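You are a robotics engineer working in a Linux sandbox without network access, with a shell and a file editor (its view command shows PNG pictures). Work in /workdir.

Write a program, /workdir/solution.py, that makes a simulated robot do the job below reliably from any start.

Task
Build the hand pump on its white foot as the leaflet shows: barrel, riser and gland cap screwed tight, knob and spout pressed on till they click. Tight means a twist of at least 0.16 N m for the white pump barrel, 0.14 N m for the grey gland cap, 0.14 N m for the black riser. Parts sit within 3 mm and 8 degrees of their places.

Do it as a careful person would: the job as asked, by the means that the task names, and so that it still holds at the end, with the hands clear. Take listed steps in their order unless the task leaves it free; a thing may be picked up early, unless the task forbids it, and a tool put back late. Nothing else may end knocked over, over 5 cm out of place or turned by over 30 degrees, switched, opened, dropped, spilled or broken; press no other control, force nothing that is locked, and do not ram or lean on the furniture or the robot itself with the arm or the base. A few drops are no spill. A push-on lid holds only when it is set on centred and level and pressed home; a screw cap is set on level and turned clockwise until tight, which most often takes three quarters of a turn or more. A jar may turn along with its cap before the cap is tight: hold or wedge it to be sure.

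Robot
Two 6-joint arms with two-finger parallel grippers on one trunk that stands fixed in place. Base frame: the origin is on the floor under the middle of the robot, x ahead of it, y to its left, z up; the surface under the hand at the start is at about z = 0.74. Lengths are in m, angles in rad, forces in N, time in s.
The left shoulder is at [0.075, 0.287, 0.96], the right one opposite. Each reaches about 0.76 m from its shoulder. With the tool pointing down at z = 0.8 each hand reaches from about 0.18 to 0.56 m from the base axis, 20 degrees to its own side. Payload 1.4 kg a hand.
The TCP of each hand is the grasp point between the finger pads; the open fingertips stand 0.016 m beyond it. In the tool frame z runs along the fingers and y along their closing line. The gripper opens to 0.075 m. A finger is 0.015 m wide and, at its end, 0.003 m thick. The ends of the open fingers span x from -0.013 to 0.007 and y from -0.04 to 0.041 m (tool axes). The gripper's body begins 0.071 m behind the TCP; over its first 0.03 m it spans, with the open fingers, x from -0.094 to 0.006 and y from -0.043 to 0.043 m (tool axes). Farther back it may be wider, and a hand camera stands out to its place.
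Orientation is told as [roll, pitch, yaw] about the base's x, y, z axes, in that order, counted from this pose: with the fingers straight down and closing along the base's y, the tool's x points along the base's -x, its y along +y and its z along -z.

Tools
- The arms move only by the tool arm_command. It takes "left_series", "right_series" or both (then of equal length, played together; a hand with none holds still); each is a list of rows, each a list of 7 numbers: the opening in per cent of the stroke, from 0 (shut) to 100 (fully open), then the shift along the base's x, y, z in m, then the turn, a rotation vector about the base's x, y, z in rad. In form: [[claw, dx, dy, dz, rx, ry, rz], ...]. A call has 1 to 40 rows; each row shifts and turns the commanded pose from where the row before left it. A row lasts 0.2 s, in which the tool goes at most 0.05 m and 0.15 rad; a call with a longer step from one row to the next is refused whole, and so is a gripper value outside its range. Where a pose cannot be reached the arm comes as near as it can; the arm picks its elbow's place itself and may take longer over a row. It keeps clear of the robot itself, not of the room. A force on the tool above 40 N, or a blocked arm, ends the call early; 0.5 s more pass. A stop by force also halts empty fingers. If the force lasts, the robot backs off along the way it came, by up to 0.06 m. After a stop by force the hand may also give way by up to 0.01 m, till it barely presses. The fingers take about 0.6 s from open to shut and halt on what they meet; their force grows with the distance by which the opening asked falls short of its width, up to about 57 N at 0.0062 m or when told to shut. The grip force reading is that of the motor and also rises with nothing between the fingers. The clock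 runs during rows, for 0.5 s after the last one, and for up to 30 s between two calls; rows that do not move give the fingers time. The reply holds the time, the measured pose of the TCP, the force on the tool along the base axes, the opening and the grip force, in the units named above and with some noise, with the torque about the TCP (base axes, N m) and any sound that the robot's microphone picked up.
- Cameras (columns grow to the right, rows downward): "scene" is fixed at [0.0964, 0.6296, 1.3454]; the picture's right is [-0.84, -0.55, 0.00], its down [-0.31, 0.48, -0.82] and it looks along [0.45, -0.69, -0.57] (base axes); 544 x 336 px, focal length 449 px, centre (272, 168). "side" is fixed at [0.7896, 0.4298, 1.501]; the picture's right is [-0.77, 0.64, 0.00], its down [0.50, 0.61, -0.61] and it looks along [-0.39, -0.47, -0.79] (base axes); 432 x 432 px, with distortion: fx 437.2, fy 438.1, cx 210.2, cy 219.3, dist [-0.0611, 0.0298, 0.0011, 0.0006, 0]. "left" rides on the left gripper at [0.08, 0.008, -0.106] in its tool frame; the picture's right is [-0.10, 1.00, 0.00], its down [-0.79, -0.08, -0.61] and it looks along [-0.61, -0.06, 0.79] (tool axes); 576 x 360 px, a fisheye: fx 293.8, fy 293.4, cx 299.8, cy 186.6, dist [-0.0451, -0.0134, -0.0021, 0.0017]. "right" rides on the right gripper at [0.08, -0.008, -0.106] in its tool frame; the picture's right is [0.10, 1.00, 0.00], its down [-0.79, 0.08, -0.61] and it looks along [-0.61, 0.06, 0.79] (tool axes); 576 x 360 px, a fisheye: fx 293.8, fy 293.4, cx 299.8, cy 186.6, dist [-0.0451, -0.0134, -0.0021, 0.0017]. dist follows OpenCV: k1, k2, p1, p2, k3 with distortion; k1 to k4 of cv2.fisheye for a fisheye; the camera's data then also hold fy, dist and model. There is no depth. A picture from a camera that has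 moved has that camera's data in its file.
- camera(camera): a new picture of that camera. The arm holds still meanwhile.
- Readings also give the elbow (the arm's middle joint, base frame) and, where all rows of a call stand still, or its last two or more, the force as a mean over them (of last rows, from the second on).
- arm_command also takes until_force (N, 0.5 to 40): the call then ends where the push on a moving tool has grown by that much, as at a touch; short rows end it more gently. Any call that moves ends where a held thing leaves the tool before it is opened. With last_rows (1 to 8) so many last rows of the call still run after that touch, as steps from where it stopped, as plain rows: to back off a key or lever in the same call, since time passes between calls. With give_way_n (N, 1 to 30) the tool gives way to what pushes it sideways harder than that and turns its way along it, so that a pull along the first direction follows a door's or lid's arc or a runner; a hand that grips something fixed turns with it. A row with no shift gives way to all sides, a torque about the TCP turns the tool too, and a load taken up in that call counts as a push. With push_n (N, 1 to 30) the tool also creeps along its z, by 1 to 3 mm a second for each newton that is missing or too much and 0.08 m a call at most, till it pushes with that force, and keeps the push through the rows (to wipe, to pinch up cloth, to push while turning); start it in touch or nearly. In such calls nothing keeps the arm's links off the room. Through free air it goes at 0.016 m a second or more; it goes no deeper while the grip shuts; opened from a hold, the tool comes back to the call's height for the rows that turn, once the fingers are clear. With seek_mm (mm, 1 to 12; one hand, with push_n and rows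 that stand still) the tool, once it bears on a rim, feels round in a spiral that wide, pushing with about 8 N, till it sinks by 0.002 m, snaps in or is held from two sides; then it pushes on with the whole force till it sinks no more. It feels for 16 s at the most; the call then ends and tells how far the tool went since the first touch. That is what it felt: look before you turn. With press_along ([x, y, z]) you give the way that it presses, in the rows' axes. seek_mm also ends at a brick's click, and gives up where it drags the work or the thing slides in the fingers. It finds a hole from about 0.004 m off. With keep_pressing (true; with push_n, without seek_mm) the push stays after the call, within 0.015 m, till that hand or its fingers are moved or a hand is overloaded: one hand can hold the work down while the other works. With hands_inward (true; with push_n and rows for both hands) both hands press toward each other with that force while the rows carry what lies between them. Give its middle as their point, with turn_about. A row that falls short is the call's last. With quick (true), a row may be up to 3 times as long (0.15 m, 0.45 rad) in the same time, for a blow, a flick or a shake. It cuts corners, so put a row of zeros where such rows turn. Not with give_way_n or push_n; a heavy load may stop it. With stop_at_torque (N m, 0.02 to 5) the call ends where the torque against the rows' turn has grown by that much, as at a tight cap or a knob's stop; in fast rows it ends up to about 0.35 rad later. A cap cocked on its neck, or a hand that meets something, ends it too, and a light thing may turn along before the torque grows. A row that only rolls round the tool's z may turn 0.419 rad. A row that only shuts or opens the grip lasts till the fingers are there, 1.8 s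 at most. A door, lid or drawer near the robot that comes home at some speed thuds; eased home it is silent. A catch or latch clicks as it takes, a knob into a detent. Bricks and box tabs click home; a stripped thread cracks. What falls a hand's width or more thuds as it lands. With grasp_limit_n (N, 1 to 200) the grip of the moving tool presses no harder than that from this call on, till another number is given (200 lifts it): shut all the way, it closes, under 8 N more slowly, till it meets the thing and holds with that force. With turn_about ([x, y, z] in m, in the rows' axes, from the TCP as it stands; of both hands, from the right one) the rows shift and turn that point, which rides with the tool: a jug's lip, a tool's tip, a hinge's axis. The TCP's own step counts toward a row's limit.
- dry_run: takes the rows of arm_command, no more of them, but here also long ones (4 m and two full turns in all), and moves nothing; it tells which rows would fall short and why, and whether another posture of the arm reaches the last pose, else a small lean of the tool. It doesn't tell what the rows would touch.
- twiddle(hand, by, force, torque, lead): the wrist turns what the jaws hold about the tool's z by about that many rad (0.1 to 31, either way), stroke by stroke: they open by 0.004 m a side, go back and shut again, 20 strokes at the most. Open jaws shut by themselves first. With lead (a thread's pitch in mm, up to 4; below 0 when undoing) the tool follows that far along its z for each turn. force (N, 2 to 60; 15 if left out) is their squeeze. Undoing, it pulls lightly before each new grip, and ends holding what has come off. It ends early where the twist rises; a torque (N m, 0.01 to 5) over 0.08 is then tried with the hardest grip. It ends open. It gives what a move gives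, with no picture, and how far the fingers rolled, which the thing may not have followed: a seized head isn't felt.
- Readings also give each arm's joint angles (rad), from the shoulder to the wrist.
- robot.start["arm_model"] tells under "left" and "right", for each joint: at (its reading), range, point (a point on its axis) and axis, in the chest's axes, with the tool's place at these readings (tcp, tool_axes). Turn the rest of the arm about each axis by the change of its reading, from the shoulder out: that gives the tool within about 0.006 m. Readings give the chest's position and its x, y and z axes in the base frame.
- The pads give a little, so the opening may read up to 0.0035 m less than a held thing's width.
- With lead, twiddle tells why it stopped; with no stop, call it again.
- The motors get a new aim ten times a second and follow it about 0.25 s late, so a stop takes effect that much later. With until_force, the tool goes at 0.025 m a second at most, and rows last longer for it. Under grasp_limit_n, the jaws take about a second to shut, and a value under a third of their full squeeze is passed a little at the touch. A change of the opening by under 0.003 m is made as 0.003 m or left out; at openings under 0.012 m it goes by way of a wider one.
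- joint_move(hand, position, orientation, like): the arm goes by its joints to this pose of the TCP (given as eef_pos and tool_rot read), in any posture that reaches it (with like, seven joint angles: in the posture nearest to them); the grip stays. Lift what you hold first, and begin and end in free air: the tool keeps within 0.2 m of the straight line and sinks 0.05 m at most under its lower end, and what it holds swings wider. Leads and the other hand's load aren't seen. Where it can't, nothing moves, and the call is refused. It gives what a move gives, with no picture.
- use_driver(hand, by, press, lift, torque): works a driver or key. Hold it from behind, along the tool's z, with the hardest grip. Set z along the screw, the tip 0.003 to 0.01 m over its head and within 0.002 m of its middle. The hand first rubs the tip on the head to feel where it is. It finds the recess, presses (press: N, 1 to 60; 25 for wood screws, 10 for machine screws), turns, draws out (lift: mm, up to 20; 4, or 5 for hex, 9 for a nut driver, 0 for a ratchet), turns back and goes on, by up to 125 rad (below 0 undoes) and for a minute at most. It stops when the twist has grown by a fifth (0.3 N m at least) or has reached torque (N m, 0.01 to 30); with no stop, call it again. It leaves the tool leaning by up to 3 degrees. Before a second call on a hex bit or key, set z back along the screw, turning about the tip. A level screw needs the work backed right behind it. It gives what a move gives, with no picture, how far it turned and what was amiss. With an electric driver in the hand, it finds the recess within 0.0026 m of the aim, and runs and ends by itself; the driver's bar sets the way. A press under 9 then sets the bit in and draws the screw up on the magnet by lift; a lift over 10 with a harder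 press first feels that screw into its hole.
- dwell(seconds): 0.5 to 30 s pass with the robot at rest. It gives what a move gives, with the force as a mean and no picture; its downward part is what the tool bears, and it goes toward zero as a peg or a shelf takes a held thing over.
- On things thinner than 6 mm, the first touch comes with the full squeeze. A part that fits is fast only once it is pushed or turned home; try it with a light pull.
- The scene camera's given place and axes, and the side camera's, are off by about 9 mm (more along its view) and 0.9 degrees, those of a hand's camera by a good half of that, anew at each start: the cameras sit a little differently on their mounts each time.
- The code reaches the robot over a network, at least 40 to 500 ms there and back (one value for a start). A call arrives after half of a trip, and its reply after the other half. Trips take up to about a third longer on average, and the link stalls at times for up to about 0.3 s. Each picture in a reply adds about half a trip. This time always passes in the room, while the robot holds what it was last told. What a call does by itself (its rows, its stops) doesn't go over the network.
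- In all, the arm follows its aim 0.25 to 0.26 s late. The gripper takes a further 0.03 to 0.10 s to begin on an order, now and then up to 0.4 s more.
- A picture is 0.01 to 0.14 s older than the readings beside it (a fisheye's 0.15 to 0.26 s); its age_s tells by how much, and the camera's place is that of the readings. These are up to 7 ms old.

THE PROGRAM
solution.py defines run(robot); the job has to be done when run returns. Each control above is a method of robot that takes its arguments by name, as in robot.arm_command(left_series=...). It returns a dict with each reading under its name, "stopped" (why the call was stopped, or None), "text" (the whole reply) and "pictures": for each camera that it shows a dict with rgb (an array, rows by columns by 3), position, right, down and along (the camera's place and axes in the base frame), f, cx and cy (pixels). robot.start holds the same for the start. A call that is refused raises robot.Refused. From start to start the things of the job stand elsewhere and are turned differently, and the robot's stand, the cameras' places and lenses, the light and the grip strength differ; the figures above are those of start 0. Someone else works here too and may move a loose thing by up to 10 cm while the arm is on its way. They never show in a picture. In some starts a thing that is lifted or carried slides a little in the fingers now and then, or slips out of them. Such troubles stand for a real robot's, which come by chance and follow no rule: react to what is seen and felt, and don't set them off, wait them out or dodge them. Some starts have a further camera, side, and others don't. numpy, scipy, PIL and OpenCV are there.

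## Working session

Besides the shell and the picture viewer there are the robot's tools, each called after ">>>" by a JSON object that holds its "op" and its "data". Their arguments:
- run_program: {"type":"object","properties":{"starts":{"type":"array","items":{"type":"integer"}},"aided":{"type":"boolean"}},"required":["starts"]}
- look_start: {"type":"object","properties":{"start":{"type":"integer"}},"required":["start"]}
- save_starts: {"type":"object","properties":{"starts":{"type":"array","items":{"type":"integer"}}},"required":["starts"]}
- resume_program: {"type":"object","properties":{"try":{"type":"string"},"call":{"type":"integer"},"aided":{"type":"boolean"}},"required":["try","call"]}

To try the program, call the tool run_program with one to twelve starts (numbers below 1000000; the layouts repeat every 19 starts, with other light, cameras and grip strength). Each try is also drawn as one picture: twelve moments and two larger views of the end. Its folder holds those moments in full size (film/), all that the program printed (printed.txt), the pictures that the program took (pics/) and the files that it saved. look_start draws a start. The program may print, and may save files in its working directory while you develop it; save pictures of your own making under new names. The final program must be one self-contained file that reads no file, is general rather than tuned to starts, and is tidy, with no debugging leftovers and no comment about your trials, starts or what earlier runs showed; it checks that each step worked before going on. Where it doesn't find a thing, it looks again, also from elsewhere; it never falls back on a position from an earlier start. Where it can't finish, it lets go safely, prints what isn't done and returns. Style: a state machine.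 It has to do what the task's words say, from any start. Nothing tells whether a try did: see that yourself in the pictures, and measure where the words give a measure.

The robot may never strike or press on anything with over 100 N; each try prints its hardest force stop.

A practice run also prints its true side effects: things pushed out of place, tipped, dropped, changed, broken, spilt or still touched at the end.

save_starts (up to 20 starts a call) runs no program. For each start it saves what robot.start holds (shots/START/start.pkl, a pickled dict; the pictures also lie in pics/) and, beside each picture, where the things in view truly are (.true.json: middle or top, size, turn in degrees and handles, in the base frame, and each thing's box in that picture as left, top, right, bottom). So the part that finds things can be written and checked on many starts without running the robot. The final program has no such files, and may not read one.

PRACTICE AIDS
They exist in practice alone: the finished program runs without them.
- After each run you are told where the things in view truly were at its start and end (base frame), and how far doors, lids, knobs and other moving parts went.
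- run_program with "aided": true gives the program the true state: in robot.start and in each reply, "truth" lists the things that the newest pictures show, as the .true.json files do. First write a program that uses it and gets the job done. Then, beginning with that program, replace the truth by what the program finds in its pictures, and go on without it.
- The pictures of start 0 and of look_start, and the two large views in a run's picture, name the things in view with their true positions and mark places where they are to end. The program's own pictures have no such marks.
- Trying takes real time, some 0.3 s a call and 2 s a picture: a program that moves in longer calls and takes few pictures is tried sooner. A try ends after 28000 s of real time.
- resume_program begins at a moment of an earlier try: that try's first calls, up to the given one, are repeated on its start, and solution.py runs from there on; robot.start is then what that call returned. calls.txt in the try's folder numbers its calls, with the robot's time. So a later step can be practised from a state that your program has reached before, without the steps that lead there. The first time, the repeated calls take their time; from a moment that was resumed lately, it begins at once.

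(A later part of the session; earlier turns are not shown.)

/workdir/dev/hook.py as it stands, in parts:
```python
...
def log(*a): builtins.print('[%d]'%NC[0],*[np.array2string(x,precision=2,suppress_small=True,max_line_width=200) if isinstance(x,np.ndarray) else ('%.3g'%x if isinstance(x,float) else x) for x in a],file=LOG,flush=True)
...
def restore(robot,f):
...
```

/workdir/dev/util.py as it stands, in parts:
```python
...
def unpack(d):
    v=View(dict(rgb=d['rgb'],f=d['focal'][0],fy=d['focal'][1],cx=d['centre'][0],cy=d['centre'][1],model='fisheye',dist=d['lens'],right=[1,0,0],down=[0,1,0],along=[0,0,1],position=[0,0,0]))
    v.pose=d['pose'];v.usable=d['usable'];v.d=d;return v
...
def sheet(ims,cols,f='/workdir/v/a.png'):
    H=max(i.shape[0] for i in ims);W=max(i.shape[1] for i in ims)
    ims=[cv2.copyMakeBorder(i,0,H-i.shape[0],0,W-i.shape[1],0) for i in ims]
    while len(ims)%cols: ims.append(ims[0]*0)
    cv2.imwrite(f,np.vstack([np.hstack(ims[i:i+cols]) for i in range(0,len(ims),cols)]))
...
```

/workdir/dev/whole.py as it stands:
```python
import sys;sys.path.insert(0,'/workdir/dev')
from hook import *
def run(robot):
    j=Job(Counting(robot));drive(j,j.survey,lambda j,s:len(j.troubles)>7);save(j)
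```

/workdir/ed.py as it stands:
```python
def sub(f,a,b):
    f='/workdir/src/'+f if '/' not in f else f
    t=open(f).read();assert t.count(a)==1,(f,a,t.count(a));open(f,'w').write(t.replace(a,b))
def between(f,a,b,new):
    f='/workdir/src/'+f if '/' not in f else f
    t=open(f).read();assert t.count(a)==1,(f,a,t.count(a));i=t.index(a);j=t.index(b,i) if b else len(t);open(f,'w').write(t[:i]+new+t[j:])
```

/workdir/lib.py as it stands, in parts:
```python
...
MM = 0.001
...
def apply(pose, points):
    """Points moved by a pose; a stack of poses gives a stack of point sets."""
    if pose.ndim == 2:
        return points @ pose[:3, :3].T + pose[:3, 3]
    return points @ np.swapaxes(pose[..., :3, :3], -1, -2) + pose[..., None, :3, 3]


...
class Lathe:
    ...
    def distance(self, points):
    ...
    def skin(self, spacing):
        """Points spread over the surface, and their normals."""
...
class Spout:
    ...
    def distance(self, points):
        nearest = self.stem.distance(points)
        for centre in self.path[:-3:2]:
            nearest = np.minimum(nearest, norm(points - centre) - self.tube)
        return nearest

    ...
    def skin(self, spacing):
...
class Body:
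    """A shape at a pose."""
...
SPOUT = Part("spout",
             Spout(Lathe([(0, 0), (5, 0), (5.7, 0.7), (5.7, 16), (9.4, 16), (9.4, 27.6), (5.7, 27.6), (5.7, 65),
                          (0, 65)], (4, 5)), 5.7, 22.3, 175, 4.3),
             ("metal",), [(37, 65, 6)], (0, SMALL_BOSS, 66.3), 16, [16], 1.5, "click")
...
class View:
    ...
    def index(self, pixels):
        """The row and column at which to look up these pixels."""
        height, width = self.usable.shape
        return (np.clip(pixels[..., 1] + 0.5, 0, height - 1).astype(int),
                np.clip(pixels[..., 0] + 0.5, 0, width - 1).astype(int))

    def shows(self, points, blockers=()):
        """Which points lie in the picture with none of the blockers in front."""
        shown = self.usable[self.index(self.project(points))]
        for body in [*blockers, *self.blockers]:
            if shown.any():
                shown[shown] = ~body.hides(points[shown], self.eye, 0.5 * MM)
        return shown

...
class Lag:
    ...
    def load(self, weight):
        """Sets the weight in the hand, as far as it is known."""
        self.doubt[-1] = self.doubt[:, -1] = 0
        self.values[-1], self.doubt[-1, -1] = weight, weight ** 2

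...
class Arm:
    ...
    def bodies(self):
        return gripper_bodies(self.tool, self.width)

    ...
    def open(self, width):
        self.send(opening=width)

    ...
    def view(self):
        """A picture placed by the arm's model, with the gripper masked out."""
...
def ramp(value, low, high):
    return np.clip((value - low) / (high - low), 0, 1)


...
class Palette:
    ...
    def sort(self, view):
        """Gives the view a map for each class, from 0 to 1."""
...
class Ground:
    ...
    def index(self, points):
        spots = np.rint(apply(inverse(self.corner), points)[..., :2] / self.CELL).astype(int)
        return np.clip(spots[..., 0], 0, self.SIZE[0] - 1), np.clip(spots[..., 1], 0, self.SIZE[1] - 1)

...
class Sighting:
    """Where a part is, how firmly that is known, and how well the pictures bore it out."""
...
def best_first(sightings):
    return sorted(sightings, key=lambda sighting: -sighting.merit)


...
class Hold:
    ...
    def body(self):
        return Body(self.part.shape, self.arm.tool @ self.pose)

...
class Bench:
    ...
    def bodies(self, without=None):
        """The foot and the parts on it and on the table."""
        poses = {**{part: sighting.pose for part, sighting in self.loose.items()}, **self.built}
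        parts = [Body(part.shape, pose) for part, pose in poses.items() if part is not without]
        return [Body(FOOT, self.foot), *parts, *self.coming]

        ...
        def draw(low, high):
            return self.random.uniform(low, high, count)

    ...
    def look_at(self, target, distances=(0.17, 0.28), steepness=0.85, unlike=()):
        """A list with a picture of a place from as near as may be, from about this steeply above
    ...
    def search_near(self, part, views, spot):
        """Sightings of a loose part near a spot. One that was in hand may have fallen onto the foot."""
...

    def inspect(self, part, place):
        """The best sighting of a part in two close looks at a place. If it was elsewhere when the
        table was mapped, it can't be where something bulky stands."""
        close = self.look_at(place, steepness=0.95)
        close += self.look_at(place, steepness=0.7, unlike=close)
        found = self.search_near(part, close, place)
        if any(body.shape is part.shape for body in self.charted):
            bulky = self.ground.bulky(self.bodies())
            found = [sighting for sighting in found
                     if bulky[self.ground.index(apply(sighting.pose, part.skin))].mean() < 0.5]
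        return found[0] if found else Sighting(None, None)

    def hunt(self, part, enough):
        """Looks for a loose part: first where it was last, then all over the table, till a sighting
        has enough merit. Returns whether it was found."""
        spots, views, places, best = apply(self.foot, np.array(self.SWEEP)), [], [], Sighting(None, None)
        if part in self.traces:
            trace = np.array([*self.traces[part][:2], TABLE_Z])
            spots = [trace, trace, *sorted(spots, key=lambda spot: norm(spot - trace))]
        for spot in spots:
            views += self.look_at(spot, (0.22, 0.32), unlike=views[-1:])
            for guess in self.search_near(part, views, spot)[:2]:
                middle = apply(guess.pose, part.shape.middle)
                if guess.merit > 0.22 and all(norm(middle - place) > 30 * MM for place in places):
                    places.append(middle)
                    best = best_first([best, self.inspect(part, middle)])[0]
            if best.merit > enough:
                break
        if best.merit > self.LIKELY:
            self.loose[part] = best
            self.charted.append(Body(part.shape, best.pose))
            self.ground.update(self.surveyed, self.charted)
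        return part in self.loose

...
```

```bash
cd /workdir/dev && cat > q5.py <<'E'
from hook import *
class R: start=None
j=restore(R,'/workdir/runs/048_start185/8.ck');b=j.bench;b.loose={};b.handled.add(SPOUT)
foot,REC,built=pickle.load(open('/workdir/runs/048_start185/log.pkl','rb'))
print([d['n'] for d in REC if d['n']>800])
ims=[]
for n,place in ((813,(508,34,777)),(880,(500,125,757)),(823,(671,148,748))):
    ds=[d for d in REC if d['n']<=n][-2:];V=[]
    for d in ds:
        v=unpack(d);v.doubt=d['doubt'];b.palettes[d['hand']].sort(v);V.append(v)
    t=time.time();F=b.search_near(SPOUT,V,np.array(place)*MM)
    for s in F[:3]:
        pts=apply(s.pose,SPOUT.skin)
        print(n,'%.2f'%s.merit,s.count,(apply(s.pose,SPOUT.shape.middle)*1e3).round(),'vis',[v.shows(pts,b.bodies()).mean().round(2) for v in V],'pen',(min(x.distance(pts).min() for x in b.bodies())*1e3).round(1))
    if F: ims+=[draw(v,[Body(SPOUT.shape,F[0].pose)],2.2,apply(F[0].pose,SPOUT.shape.middle),90,b.bodies()) for v in V]
sheet(ims,3)
E
python q5.py
```

```text
[802, 804, 806, 808, 811, 813, 815, 817, 819, 821, 823, 825, 827, 829, 832, 835, 837, 839, 842, 845, 847, 849, 851, 853, 855, 857, 859, 861, 863, 865, 867, 869, 872, 874, 876, 878, 880, 882, 884, 886, 888, 890, 893, 896, 899, 902, 904, 906, 908, 911, 913, 916, 918, 921, 923, 926, 928, 930, 932, 934, 936, 939, 941, 943, 945, 947, 949]
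813 0.72 51 [507.  34. 780.] vis [np.float64(0.42), np.float64(0.0)] pen -4.5
813 0.71 39 [507.  34. 777.] vis [np.float64(0.44), np.float64(0.0)] pen -4.1
813 0.71 39 [508.  35. 782.] vis [np.float64(0.43), np.float64(0.0)] pen -3.9
880 0.63 94 [673. 149. 748.] vis [np.float64(0.0), np.float64(0.85)] pen 40.8
880 0.16 86 [637. 133. 748.] vis [np.float64(0.0), np.float64(0.91)] pen 40.8
880 0.11 81 [636. 135. 748.] vis [np.float64(0.0), np.float64(0.71)] pen 40.8
823 0.33 81 [668. 117. 748.] vis [np.float64(0.46), np.float64(0.86)] pen 40.8
823 0.27 105 [680. 115. 748.] vis [np.float64(0.41), np.float64(1.0)] pen 40.8
823 0.26 214 [509.  42. 777.] vis [np.float64(0.62), np.float64(0.7)] pen 0.0
```

View /workdir/v/a.png

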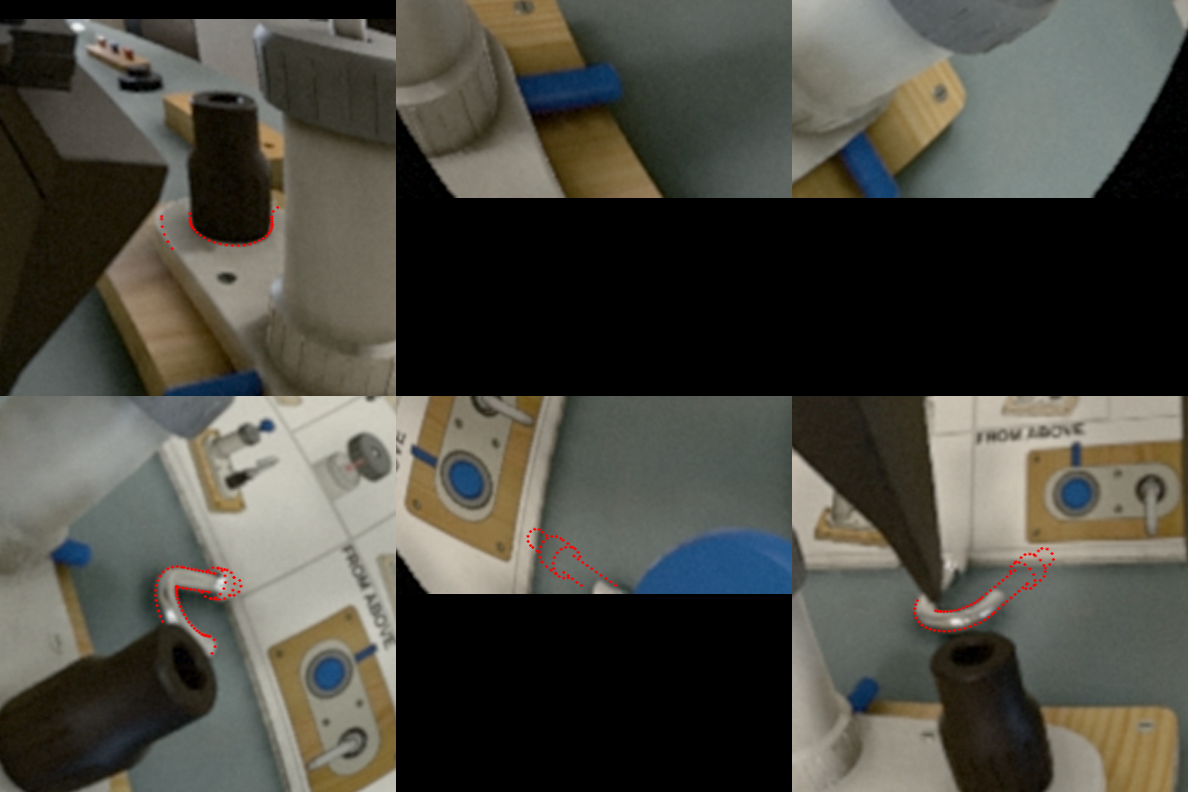

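```bash
cd /workdir && cat > e.py <<'E'
from ed import *
B='src/70_bench.py'
between(B,'    def inspect(self, part, place):','    def hunt(','''    def inspect(self, part, place):
        """The best sighting of a part in two close looks at a place; one that is mostly hidden counts
        less. If the part was elsewhere when the table was mapped, it can't be where something bulky stands."""
        close = self.look_at(place, steepness=0.95)
        close += self.look_at(place, steepness=0.7, unlike=close)
        found, bodies = self.search_near(part, close, place), self.bodies()
        bulky = self.ground.bulky(bodies) & any(body.shape is part.shape for body in self.charted)
        for sighting in found:
            points = apply(sighting.pose, part.skin[::3])
            shown = max(view.shows(points, bodies).mean() for view in close)
            sighting.merit *= ramp(shown, 0.1, 0.7) * (bulky[self.ground.index(points)].mean() < 0.5)
        return best_first([Sighting(None, None), *found])[0]

''')
E
python e.py && python build.py && awk 'length>120' lib.py; cp dev/whole.py solution.py
```

```text
(no output)
```

>>> {"op": "run_program", "data": {"starts": [185,186,187,188,189,204]}}

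```text
start 185: the program ran to its end; ended at 1945 s after 750 calls; force stops 0; side effects: none; picture: runs/049_start185/film.png
truly, at the start (base frame, m): green strainer middle [0.35, 0.399, 0.751], turned -105.0 degrees; red inlet valve middle [0.536, -0.201, 0.751], turned -128.0 degrees; yellow outlet valve middle [0.465, -0.137, 0.751], turned 96.0 degrees; pump plunger middle [0.491, 0.331, 0.782], turned 21.0 degrees; white pump barrel middle [0.637, 0.181, 0.764], turned 139.0 degrees; black riser middle [0.541, -0.093, 0.757], turned -148.0 degrees; grey gland cap middle [0.395, 0.069, 0.749], turned 43.0 degrees; blue pump knob middle [0.38, 0.342, 0.753], turned 98.0 degrees; swivel spout middle [0.383, -0.229, 0.748], turned -52.0 degrees; blue blade fuse middle [0.385, -0.445, 0.754], turned -90.0 degrees; red blade fuse middle [0.385, -0.397, 0.754], turned -90.0 degrees; orange blade fuse middle [0.385, -0.493, 0.754], turned -90.0 degrees; black dust cap middle [0.405, -0.315, 0.75], turned -90.0 degrees; round charger middle [0.485, -0.32, 0.757], turned -90.0 degrees; switch panel fascia middle [0.52, -0.53, 0.782], turned -90.0 degrees; battery voltmeter middle [0.56, -0.32, 0.754], turned -90.0 degrees
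truly, at the end (base frame, m): green strainer middle [0.49, 0.121, 0.781], turned 152.0 degrees; red inlet valve middle [0.489, 0.12, 0.79], turned -20.0 degrees; yellow outlet valve middle [0.49, 0.035, 0.782], turned 102.0 degrees; pump plunger middle [0.491, 0.12, 0.853], turned -7.0 degrees; white pump barrel middle [0.49, 0.12, 0.813], turned -119.0 degrees; black riser middle [0.49, 0.035, 0.796], turned -82.0 degrees; grey gland cap middle [0.49, 0.12, 0.852], turned 41.0 degrees; blue pump knob middle [0.491, 0.12, 0.896], turned 72.0 degrees; swivel spout middle [0.469, 0.036, 0.854], turned -93.0 degrees; red blade fuse middle [0.385, -0.397, 0.754], turned -90.0 degrees; blue blade fuse middle [0.385, -0.445, 0.754], turned -90.0 degrees; black dust cap middle [0.405, -0.315, 0.75], turned -90.0 degrees; orange blade fuse middle [0.385, -0.493, 0.754], turned -90.0 degrees; round charger middle [0.485, -0.32, 0.757], turned -90.0 degrees; switch panel fascia middle [0.52, -0.53, 0.782], turned -90.0 degrees; battery voltmeter middle [0.56, -0.32, 0.754], turned -90.0 degrees

start 186: the program ran to its end; ended at 1840 s after 754 calls; force stops 0; side effects: none; picture: runs/049_start186/film.png
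truly, at the start (base frame, m): green strainer middle [0.505, 0.284, 0.751], turned 20.0 degrees; red inlet valve middle [0.582, 0.044, 0.751], turned -175.0 degrees; yellow outlet valve middle [0.331, 0.031, 0.751], turned 40.0 degrees; pump plunger middle [0.349, 0.105, 0.782], turned -158.0 degrees; white pump barrel middle [0.612, 0.308, 0.764], turned 168.0 degrees; black riser middle [0.588, 0.129, 0.757], turned 77.0 degrees; grey gland cap middle [0.523, 0.409, 0.749], turned -70.0 degrees; blue pump knob middle [0.443, 0.284, 0.753], turned -12.0 degrees; swivel spout middle [0.638, -0.077, 0.748], turned 119.0 degrees; black dust cap middle [0.405, -0.265, 0.75], turned -90.0 degrees; round charger middle [0.485, -0.27, 0.757], turned -90.0 degrees; red blade fuse middle [0.385, -0.347, 0.754], turned -90.0 degrees
truly, at the end (base frame, m): green strainer middle [0.489, 0.17, 0.781], turned 2.0 degrees; red inlet valve middle [0.489, 0.17, 0.79], turned -159.0 degrees; yellow outlet valve middle [0.49, 0.085, 0.782], turned -21.0 degrees; pump plunger middle [0.49, 0.17, 0.853], turned -143.0 degrees; white pump barrel middle [0.49, 0.17, 0.813], turned -117.0 degrees; black riser middle [0.49, 0.085, 0.796], turned 151.0 degrees; grey gland cap middle [0.49, 0.17, 0.852], turned -99.0 degrees; blue pump knob middle [0.49, 0.17, 0.896], turned -27.0 degrees; swivel spout middle [0.469, 0.084, 0.854], turned -87.0 degrees; red blade fuse middle [0.385, -0.347, 0.754], turned -90.0 degrees; blue blade fuse middle [0.385, -0.395, 0.754], turned -90.0 degrees; orange blade fuse middle [0.385, -0.443, 0.754], turned -90.0 degrees; black dust cap middle [0.405, -0.265, 0.75], turned -90.0 degrees; round charger middle [0.485, -0.27, 0.757], turned -90.0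 degrees; switch panel fascia middle [0.52, -0.48, 0.782], turned -90.0 degrees; battery voltmeter middle [0.56, -0.27, 0.754], turned -90.0 degrees

start 187: the program ran to its end; ended at 1739 s after 757 calls; force stops 0; side effects: none; picture: runs/049_start187/film.png
truly, at the start (base frame, m): green strainer middle [0.625, -0.055, 0.751], turned 97.0 degrees; red inlet valve middle [0.382, -0.039, 0.751], turned -109.0 degrees; yellow outlet valve middle [0.583, 0.075, 0.751], turned -171.0 degrees; pump plunger middle [0.381, 0.33, 0.782], turned -115.0 degrees; white pump barrel middle [0.616, 0.257, 0.764], turned 12.0 degrees; black riser middle [0.378, 0.067, 0.757], turned 72.0 degrees; grey gland cap middle [0.435, 0.237, 0.749], turned -175.0 degrees; blue pump knob middle [0.519, 0.204, 0.753], turned -166.0 degrees; swivel spout middle [0.465, -0.168, 0.748], turned 62.0 degrees; black dust cap middle [0.405, -0.365, 0.75], turned -90.0 degrees; round charger middle [0.485, -0.37, 0.757], turned -90.0 degrees; red blade fuse middle [0.385, -0.447, 0.754], turned -90.0 degrees; battery voltmeter middle [0.56, -0.37, 0.754], turned -90.0 degrees; blue blade fuse middle [0.385, -0.495, 0.754], turned -90.0 degrees
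truly, at the end (base frame, m): green strainer middle [0.489, 0.07, 0.781], turned 120.0 degrees; yellow outlet valve middle [0.489, -0.015, 0.782], turned -175.0 degrees; pump plunger middle [0.491, 0.07, 0.853], turned -146.0 degrees; white pump barrel middle [0.49, 0.07, 0.813], turned 136.0 degrees; black riser middle [0.49, -0.015, 0.796], turned 138.0 degrees; grey gland cap middle [0.49, 0.07, 0.852], turned 167.0 degrees; blue pump knob middle [0.49, 0.07, 0.896], turned 178.0 degrees; swivel spout middle [0.469, -0.016, 0.854], turned -88.0 degrees; black dust cap middle [0.405, -0.365, 0.75], turned -90.0 degrees; red blade fuse middle [0.385, -0.447, 0.754], turned -90.0 degrees; blue blade fuse middle [0.385, -0.495, 0.754], turned -90.0 degrees; round charger middle [0.485, -0.37, 0.757], turned -90.0 degrees; orange blade fuse middle [0.385, -0.543, 0.754], turned -90.0 degrees; battery voltmeter middle [0.56, -0.37, 0.754], turned -90.0 degrees; switch panel fascia middle [0.52, -0.58, 0.782], turned -90.0 degrees; cable cleat middle [0.12, 0.691, 1.209], turned -70.0 degrees

start 188: the program ran to its end; ended at 1984 s after 810 calls; force stops 0; side effects: none; picture: runs/049_start188/film.png
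truly, at the start (base frame, m): green strainer middle [0.376, 0.023, 0.751], turned 49.0 degrees; red inlet valve middle [0.378, -0.145, 0.751], turned 141.0 degrees; yellow outlet valve middle [0.5, -0.168, 0.751], turned -163.0 degrees; pump plunger middle [0.569, 0.213, 0.782], turned -42.0 degrees; white pump barrel middle [0.397, 0.141, 0.764], turned 147.0 degrees; black riser middle [0.512, -0.263, 0.757], turned -166.0 degrees; grey gland cap middle [0.456, 0.243, 0.749], turned -149.0 degrees; blue pump knob middle [0.529, 0.147, 0.753], turned 165.0 degrees; swivel spout middle [0.329, -0.331, 0.748], turned 180.0 degrees; cable cleat middle [0.12, 0.641, 1.209], turned -70.0 degrees; black dust cap middle [0.405, -0.415, 0.75], turned -90.0 degrees; round charger middle [0.485, -0.42, 0.757], turned -90.0 degrees; red blade fuse middle [0.385, -0.497, 0.754], turned -90.0 degrees; battery voltmeter middle [0.56, -0.42, 0.754], turned -90.0 degrees
truly, at the end (base frame, m): green strainer middle [0.489, 0.019, 0.781], turned 60.0 degrees; red inlet valve middle [0.489, 0.019, 0.79], turned 155.0 degrees; yellow outlet valve middle [0.49, -0.065, 0.782], turned 110.0 degrees; pump plunger middle [0.49, 0.02, 0.853], turned -59.0 degrees; white pump barrel middle [0.49, 0.02, 0.813], turned -120.0 degrees; black riser middle [0.49, -0.065, 0.796], turned -74.0 degrees; grey gland cap middle [0.49, 0.02, 0.852], turned 178.0 degrees; blue pump knob middle [0.49, 0.02, 0.896], turned 150.0 degrees; swivel spout middle [0.469, -0.065, 0.854], turned -91.0 degrees; black dust cap middle [0.405, -0.415, 0.75], turned -90.0 degrees; red blade fuse middle [0.385, -0.497, 0.754], turned -90.0 degrees; round charger middle [0.485, -0.42, 0.757], turned -90.0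 degrees; blue blade fuse middle [0.385, -0.545, 0.754], turned -90.0 degrees; battery voltmeter middle [0.56, -0.42, 0.754], turned -90.0 degrees; orange blade fuse middle [0.385, -0.593, 0.754], turned -90.0 degrees; cable cleat middle [0.12, 0.641, 1.209], turned -70.0 degrees

start 189: the program ran to its end; ended at 1986 s after 810 calls; force stops 0; side effects: none; picture: runs/049_start189/film.png
truly, at the start (base frame, m): green strainer middle [0.599, 0.203, 0.751], turned -91.0 degrees; red inlet valve middle [0.39, 0.09, 0.751], turned 148.0 degrees; yellow outlet valve middle [0.338, -0.045, 0.751], turned 162.0 degrees; pump plunger middle [0.616, 0.054, 0.782], turned 110.0 degrees; white pump barrel middle [0.57, 0.271, 0.764], turned -171.0 degrees; black riser middle [0.597, -0.201, 0.757], turned 54.0 degrees; grey gland cap middle [0.343, 0.362, 0.749], turned -62.0 degrees; blue pump knob middle [0.33, 0.057, 0.753], turned 140.0 degrees; swivel spout middle [0.506, -0.068, 0.748], turned 147.0 degrees; black dust cap middle [0.405, -0.315, 0.75], turned -90.0 degrees; round charger middle [0.485, -0.32, 0.757], turned -90.0 degrees; red blade fuse middle [0.385, -0.397, 0.754], turned -90.0 degrees; battery voltmeter middle [0.56, -0.32, 0.754], turned -90.0 degrees
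truly, at the end (base frame, m): green strainer middle [0.49, 0.119, 0.781], turned -107.0 degrees; red inlet valve middle [0.49, 0.119, 0.79], turned 72.0 degrees; yellow outlet valve middle [0.49, 0.035, 0.782], turned 147.0 degrees; pump plunger middle [0.49, 0.12, 0.853], turned 108.0 degrees; white pump barrel middle [0.49, 0.12, 0.813], turned -120.0 degrees; black riser middle [0.49, 0.035, 0.796], turned 136.0 degrees; grey gland cap middle [0.49, 0.12, 0.852], turned -121.0 degrees; blue pump knob middle [0.49, 0.12, 0.896], turned 155.0 degrees; swivel spout middle [0.469, 0.036, 0.854], turned -91.0 degrees; red blade fuse middle [0.385, -0.397, 0.754], turned -90.0 degrees; blue blade fuse middle [0.385, -0.445, 0.754], turned -90.0 degrees; black dust cap middle [0.405, -0.315, 0.75], turned -90.0 degrees; orange blade fuse middle [0.385, -0.493, 0.754], turned -90.0 degrees; round charger middle [0.485, -0.32, 0.757], turned -90.0 degrees; switch panel fascia middle [0.52, -0.53, 0.782], turned -90.0 degrees; battery voltmeter middle [0.56, -0.32, 0.754], turned -90.0 degrees

start 204: the program ran to its end; ended at 1730 s after 742 calls; force stops 0; side effects: none; picture: runs/049_start204/film.png
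truly, at the start (base frame, m): green strainer middle [0.35, 0.399, 0.751], turned -105.0 degrees; red inlet valve middle [0.536, -0.201, 0.751], turned -128.0 degrees; yellow outlet valve middle [0.465, -0.137, 0.751], turned 96.0 degrees; pump plunger middle [0.491, 0.33, 0.782], turned 21.0 degrees; white pump barrel middle [0.637, 0.181, 0.764], turned 139.0 degrees; black riser middle [0.541, -0.093, 0.757], turned -148.0 degrees; grey gland cap middle [0.395, 0.069, 0.749], turned 43.0 degrees; blue pump knob middle [0.381, 0.342, 0.753], turned 98.0 degrees; swivel spout middle [0.383, -0.229, 0.748], turned -52.0 degrees; black dust cap middle [0.405, -0.315, 0.75], turned -90.0 degrees; round charger middle [0.485, -0.32, 0.757], turned -90.0 degrees; red blade fuse middle [0.385, -0.397, 0.754], turned -90.0 degrees; battery voltmeter middle [0.56, -0.32, 0.754], turned -90.0 degrees; blue blade fuse middle [0.385, -0.445, 0.754], turned -90.0 degrees
truly, at the end (base frame, m): green strainer middle [0.489, 0.12, 0.781], turned 148.0 degrees; red inlet valve middle [0.489, 0.12, 0.79], turned -18.0 degrees; pump plunger middle [0.49, 0.12, 0.853], turned -6.0 degrees; white pump barrel middle [0.49, 0.12, 0.813], turned -114.0 degrees; black riser middle [0.49, 0.035, 0.796], turned 165.0 degrees; grey gland cap middle [0.49, 0.12, 0.852], turned 47.0 degrees; blue pump knob middle [0.49, 0.12, 0.896], turned 73.0 degrees; swivel spout middle [0.469, 0.035, 0.854], turned -91.0 degrees; red blade fuse middle [0.385, -0.397, 0.754], turned -90.0 degrees; blue blade fuse middle [0.385, -0.445, 0.754], turned -90.0 degrees; black dust cap middle [0.405, -0.315, 0.75], turned -90.0 degrees; orange blade fuse middle [0.385, -0.493, 0.754], turned -90.0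 degrees; round charger middle [0.485, -0.32, 0.757], turned -90.0 degrees; switch panel fascia middle [0.52, -0.53, 0.782], turned -90.0 degrees; battery voltmeter middle [0.56, -0.32, 0.754], turned -90.0 degrees
```

```bash
cd /workdir && ls && python dev/sm.py 049 | cut -c1-900 | head -80
```

```text
__pycache__
build.py
crop.py
dev
e.py
ed.py
final_v1.py
final_v2.py
final_v3.py
kin0.py
lib.py
log.txt
mont.py
pics
runs
shots
solution.py
src
src_v39
src_v46
start0
t1.py
t2.py
t3.py
t4.py
t5.py
t6.py
t7.py
t8.py
tab.py
up.py
v
049_start185 .67 .82 .81 .82 .79 .68 .70 .70 #0 [60 no free way for the arm ] p1 #1 p1 #2 p1 #3a hunt:spout 0.65 #3b #3c #3d #3e #3f p1 s5 <227 the held thing left t> s1 [228 the hand was stopped in a st] [234 it isn't home] s8 #4 p1 s12 #5 p1 #6 p3 s12 #7 p1 *snap #8 p1 *snap END todo 0
049_start186 .72 .84 .77 .80 .78 .72 .58 .66 #0 p1 #1 p1 #2 p1 #3a hunt:spout 0.60 #3b #3c #3d #3e #3f p1 s12 #4 p1 s12 #5 p1 #6 p4 s12 #7 p1 *snap #8 dn <716 STOP ['left hand out o> [717 it found no way there; nothi] 
   !  File "/workdir/dev/hook.py", line 86, in drive 
   !    try: state=state() 
   !               ~~~~~^^ 
   !  File "/workdir/lib.py", line 2389, in set_in 
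   !    view = self.hover(shifted(seat, (part.entry + 18 * MM) * UP), from_aside=wary) 
   !  File "/workdir/lib.py", line 2633, in hover 
   !    view = self.check_hold(from_aside) 
   !  File "/workdir/lib.py", line 2622, in check_hold 
   !    views += bench.look_at(bench.hold.body().pose[:3, 3], (0.17, 0.32), 0.45, views) 
   !             ~~~~~~~~~~~~~^^^^^^^^^^^^^^^^^^^^^^^^^^^^^^^^^^^^^^^^^^^^^^^^^^^^^^^^^^ 
   !  File "/workdir/lib.py", line 1650, in look_at 
   !    self.travel(arm if holder else self.turn_to(arm.hand), q) 
   !    ~~~~~~~~~~~^^^^^^^^^^^^^^^^^^^^^^^^^^^^^^^^^^^^^^^^^^^^^^ 
   !  File "/workdir/lib.py", line 1571, in travel 
   !    if not arm.run(subdivided(min(options)[2], pace) or [goal]): 
   !           ~~~~~~~^^^^^^^^^^^^^^^^^^^^^^^^^^^^^^^^^^^^^^^^^^^^^ 
   !  File "/workdir/lib.py", line 1021, in run 
   !    return self.follow([*path[:-1], *(path[-1] - last * ease * share for share in (0.8, 0.35, 0.1, 0))], **options) 
   !           ~~~~~~~~~~~^^^^^^^^^^^^^^^^^^^^^^^^^^^^^^^^^^^^^^^^^^^^^^^^^^^^^^^^^^^^^^^^^^^^^^^^^^^^^^^^^^^^^^^^^^^^^ 
   !  File "/workdir/lib.py", line 1012, in follow 
   !    done = self.send(aims, **options) 
   !  File "/workdir/lib.py", line 990, in send 
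   !    self.anchor() 
   !    ~~~~~~~~~~~^^ 
   !  File "/workdir/lib.py", line 1000, in anchor 
   !    self.read(self.robot.joint_move(hand=self.hand, position=position, orientation=orientation, like=like)) 
   !              ~~~~~~~~~~~~~~~~~~~~~^^^^^^^^^^^^^^^^^^^^^^^^^^^^^^^^^^^^^^^^^^^^^^^^^^^^^^^^^^^^^^^^^^^^^^^ 
   !  File "/workdir/dev/hook.py", line 20, in g 
   !    NC[0]+=1;r=f(*a,**k) 
   !               ~^^^^^^^^ 
   !    return self._answer() 
   !           ~~~~~~~~~~~~^^ 
   !    raise Refused(got["refused"]) 
   !Refused: it found no way there; nothing moved p1 *snap END todo 0
049_start187 .77 .81 .74 .83 .68 .70 .64 .70 .52 #0 p1 #1 p1 #2 p1 #3a #3b #3c #3d #3e #3f dn p1 s12 #4 p1 s12 #5 p2 #6 p6 s12 #7 p1 b b b b *snap #8 p1 *snap END todo 0
049_start188 .74 .79 .78 .80 .76 .65 .65 .66 #0 p1 #1 p1 #2 [108 it is no longer there ] hunt:valve 0.72 dn p1 #3a hunt:spout 0.55 #3b #3c #3d #3e #3f p1 s12 #4 p1 s12 #5 p1 #6 p2 s12 #7 p1 *snap #8 p1 swivel s1 [795 it isn't home] *snap END todo 0
049_start189 .75 .83 .76 .81 .75 .66 .55 .68 .52 #0 p1 #1 [86 it moved away ] [92 it is no longer there ] hunt:valve 0.77 dn p1 #2 p1 #3a #3b #3c #3d #3e #3f p1 s12 #4 dn p2 s12 #5 p1 #6 p7 s12 #7 p1 *snap #8 p1 swivel s1 [797 it isn't home] *snap END todo 0
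049_start204 .64 .84 .78 .85 .73 .70 .73 .62 #0 [60 no free way for the arm ] p1 #1 p1 #2 p1 #3a hunt:spout 0.57 #3b #3c #3d #3e #3f p2 s12 #4 p1 s12 #5 p1 #6 p6 s12 #7 p1 *snap #8 <711 STOP ['left hand out o> p1 *snap END todo 0
```

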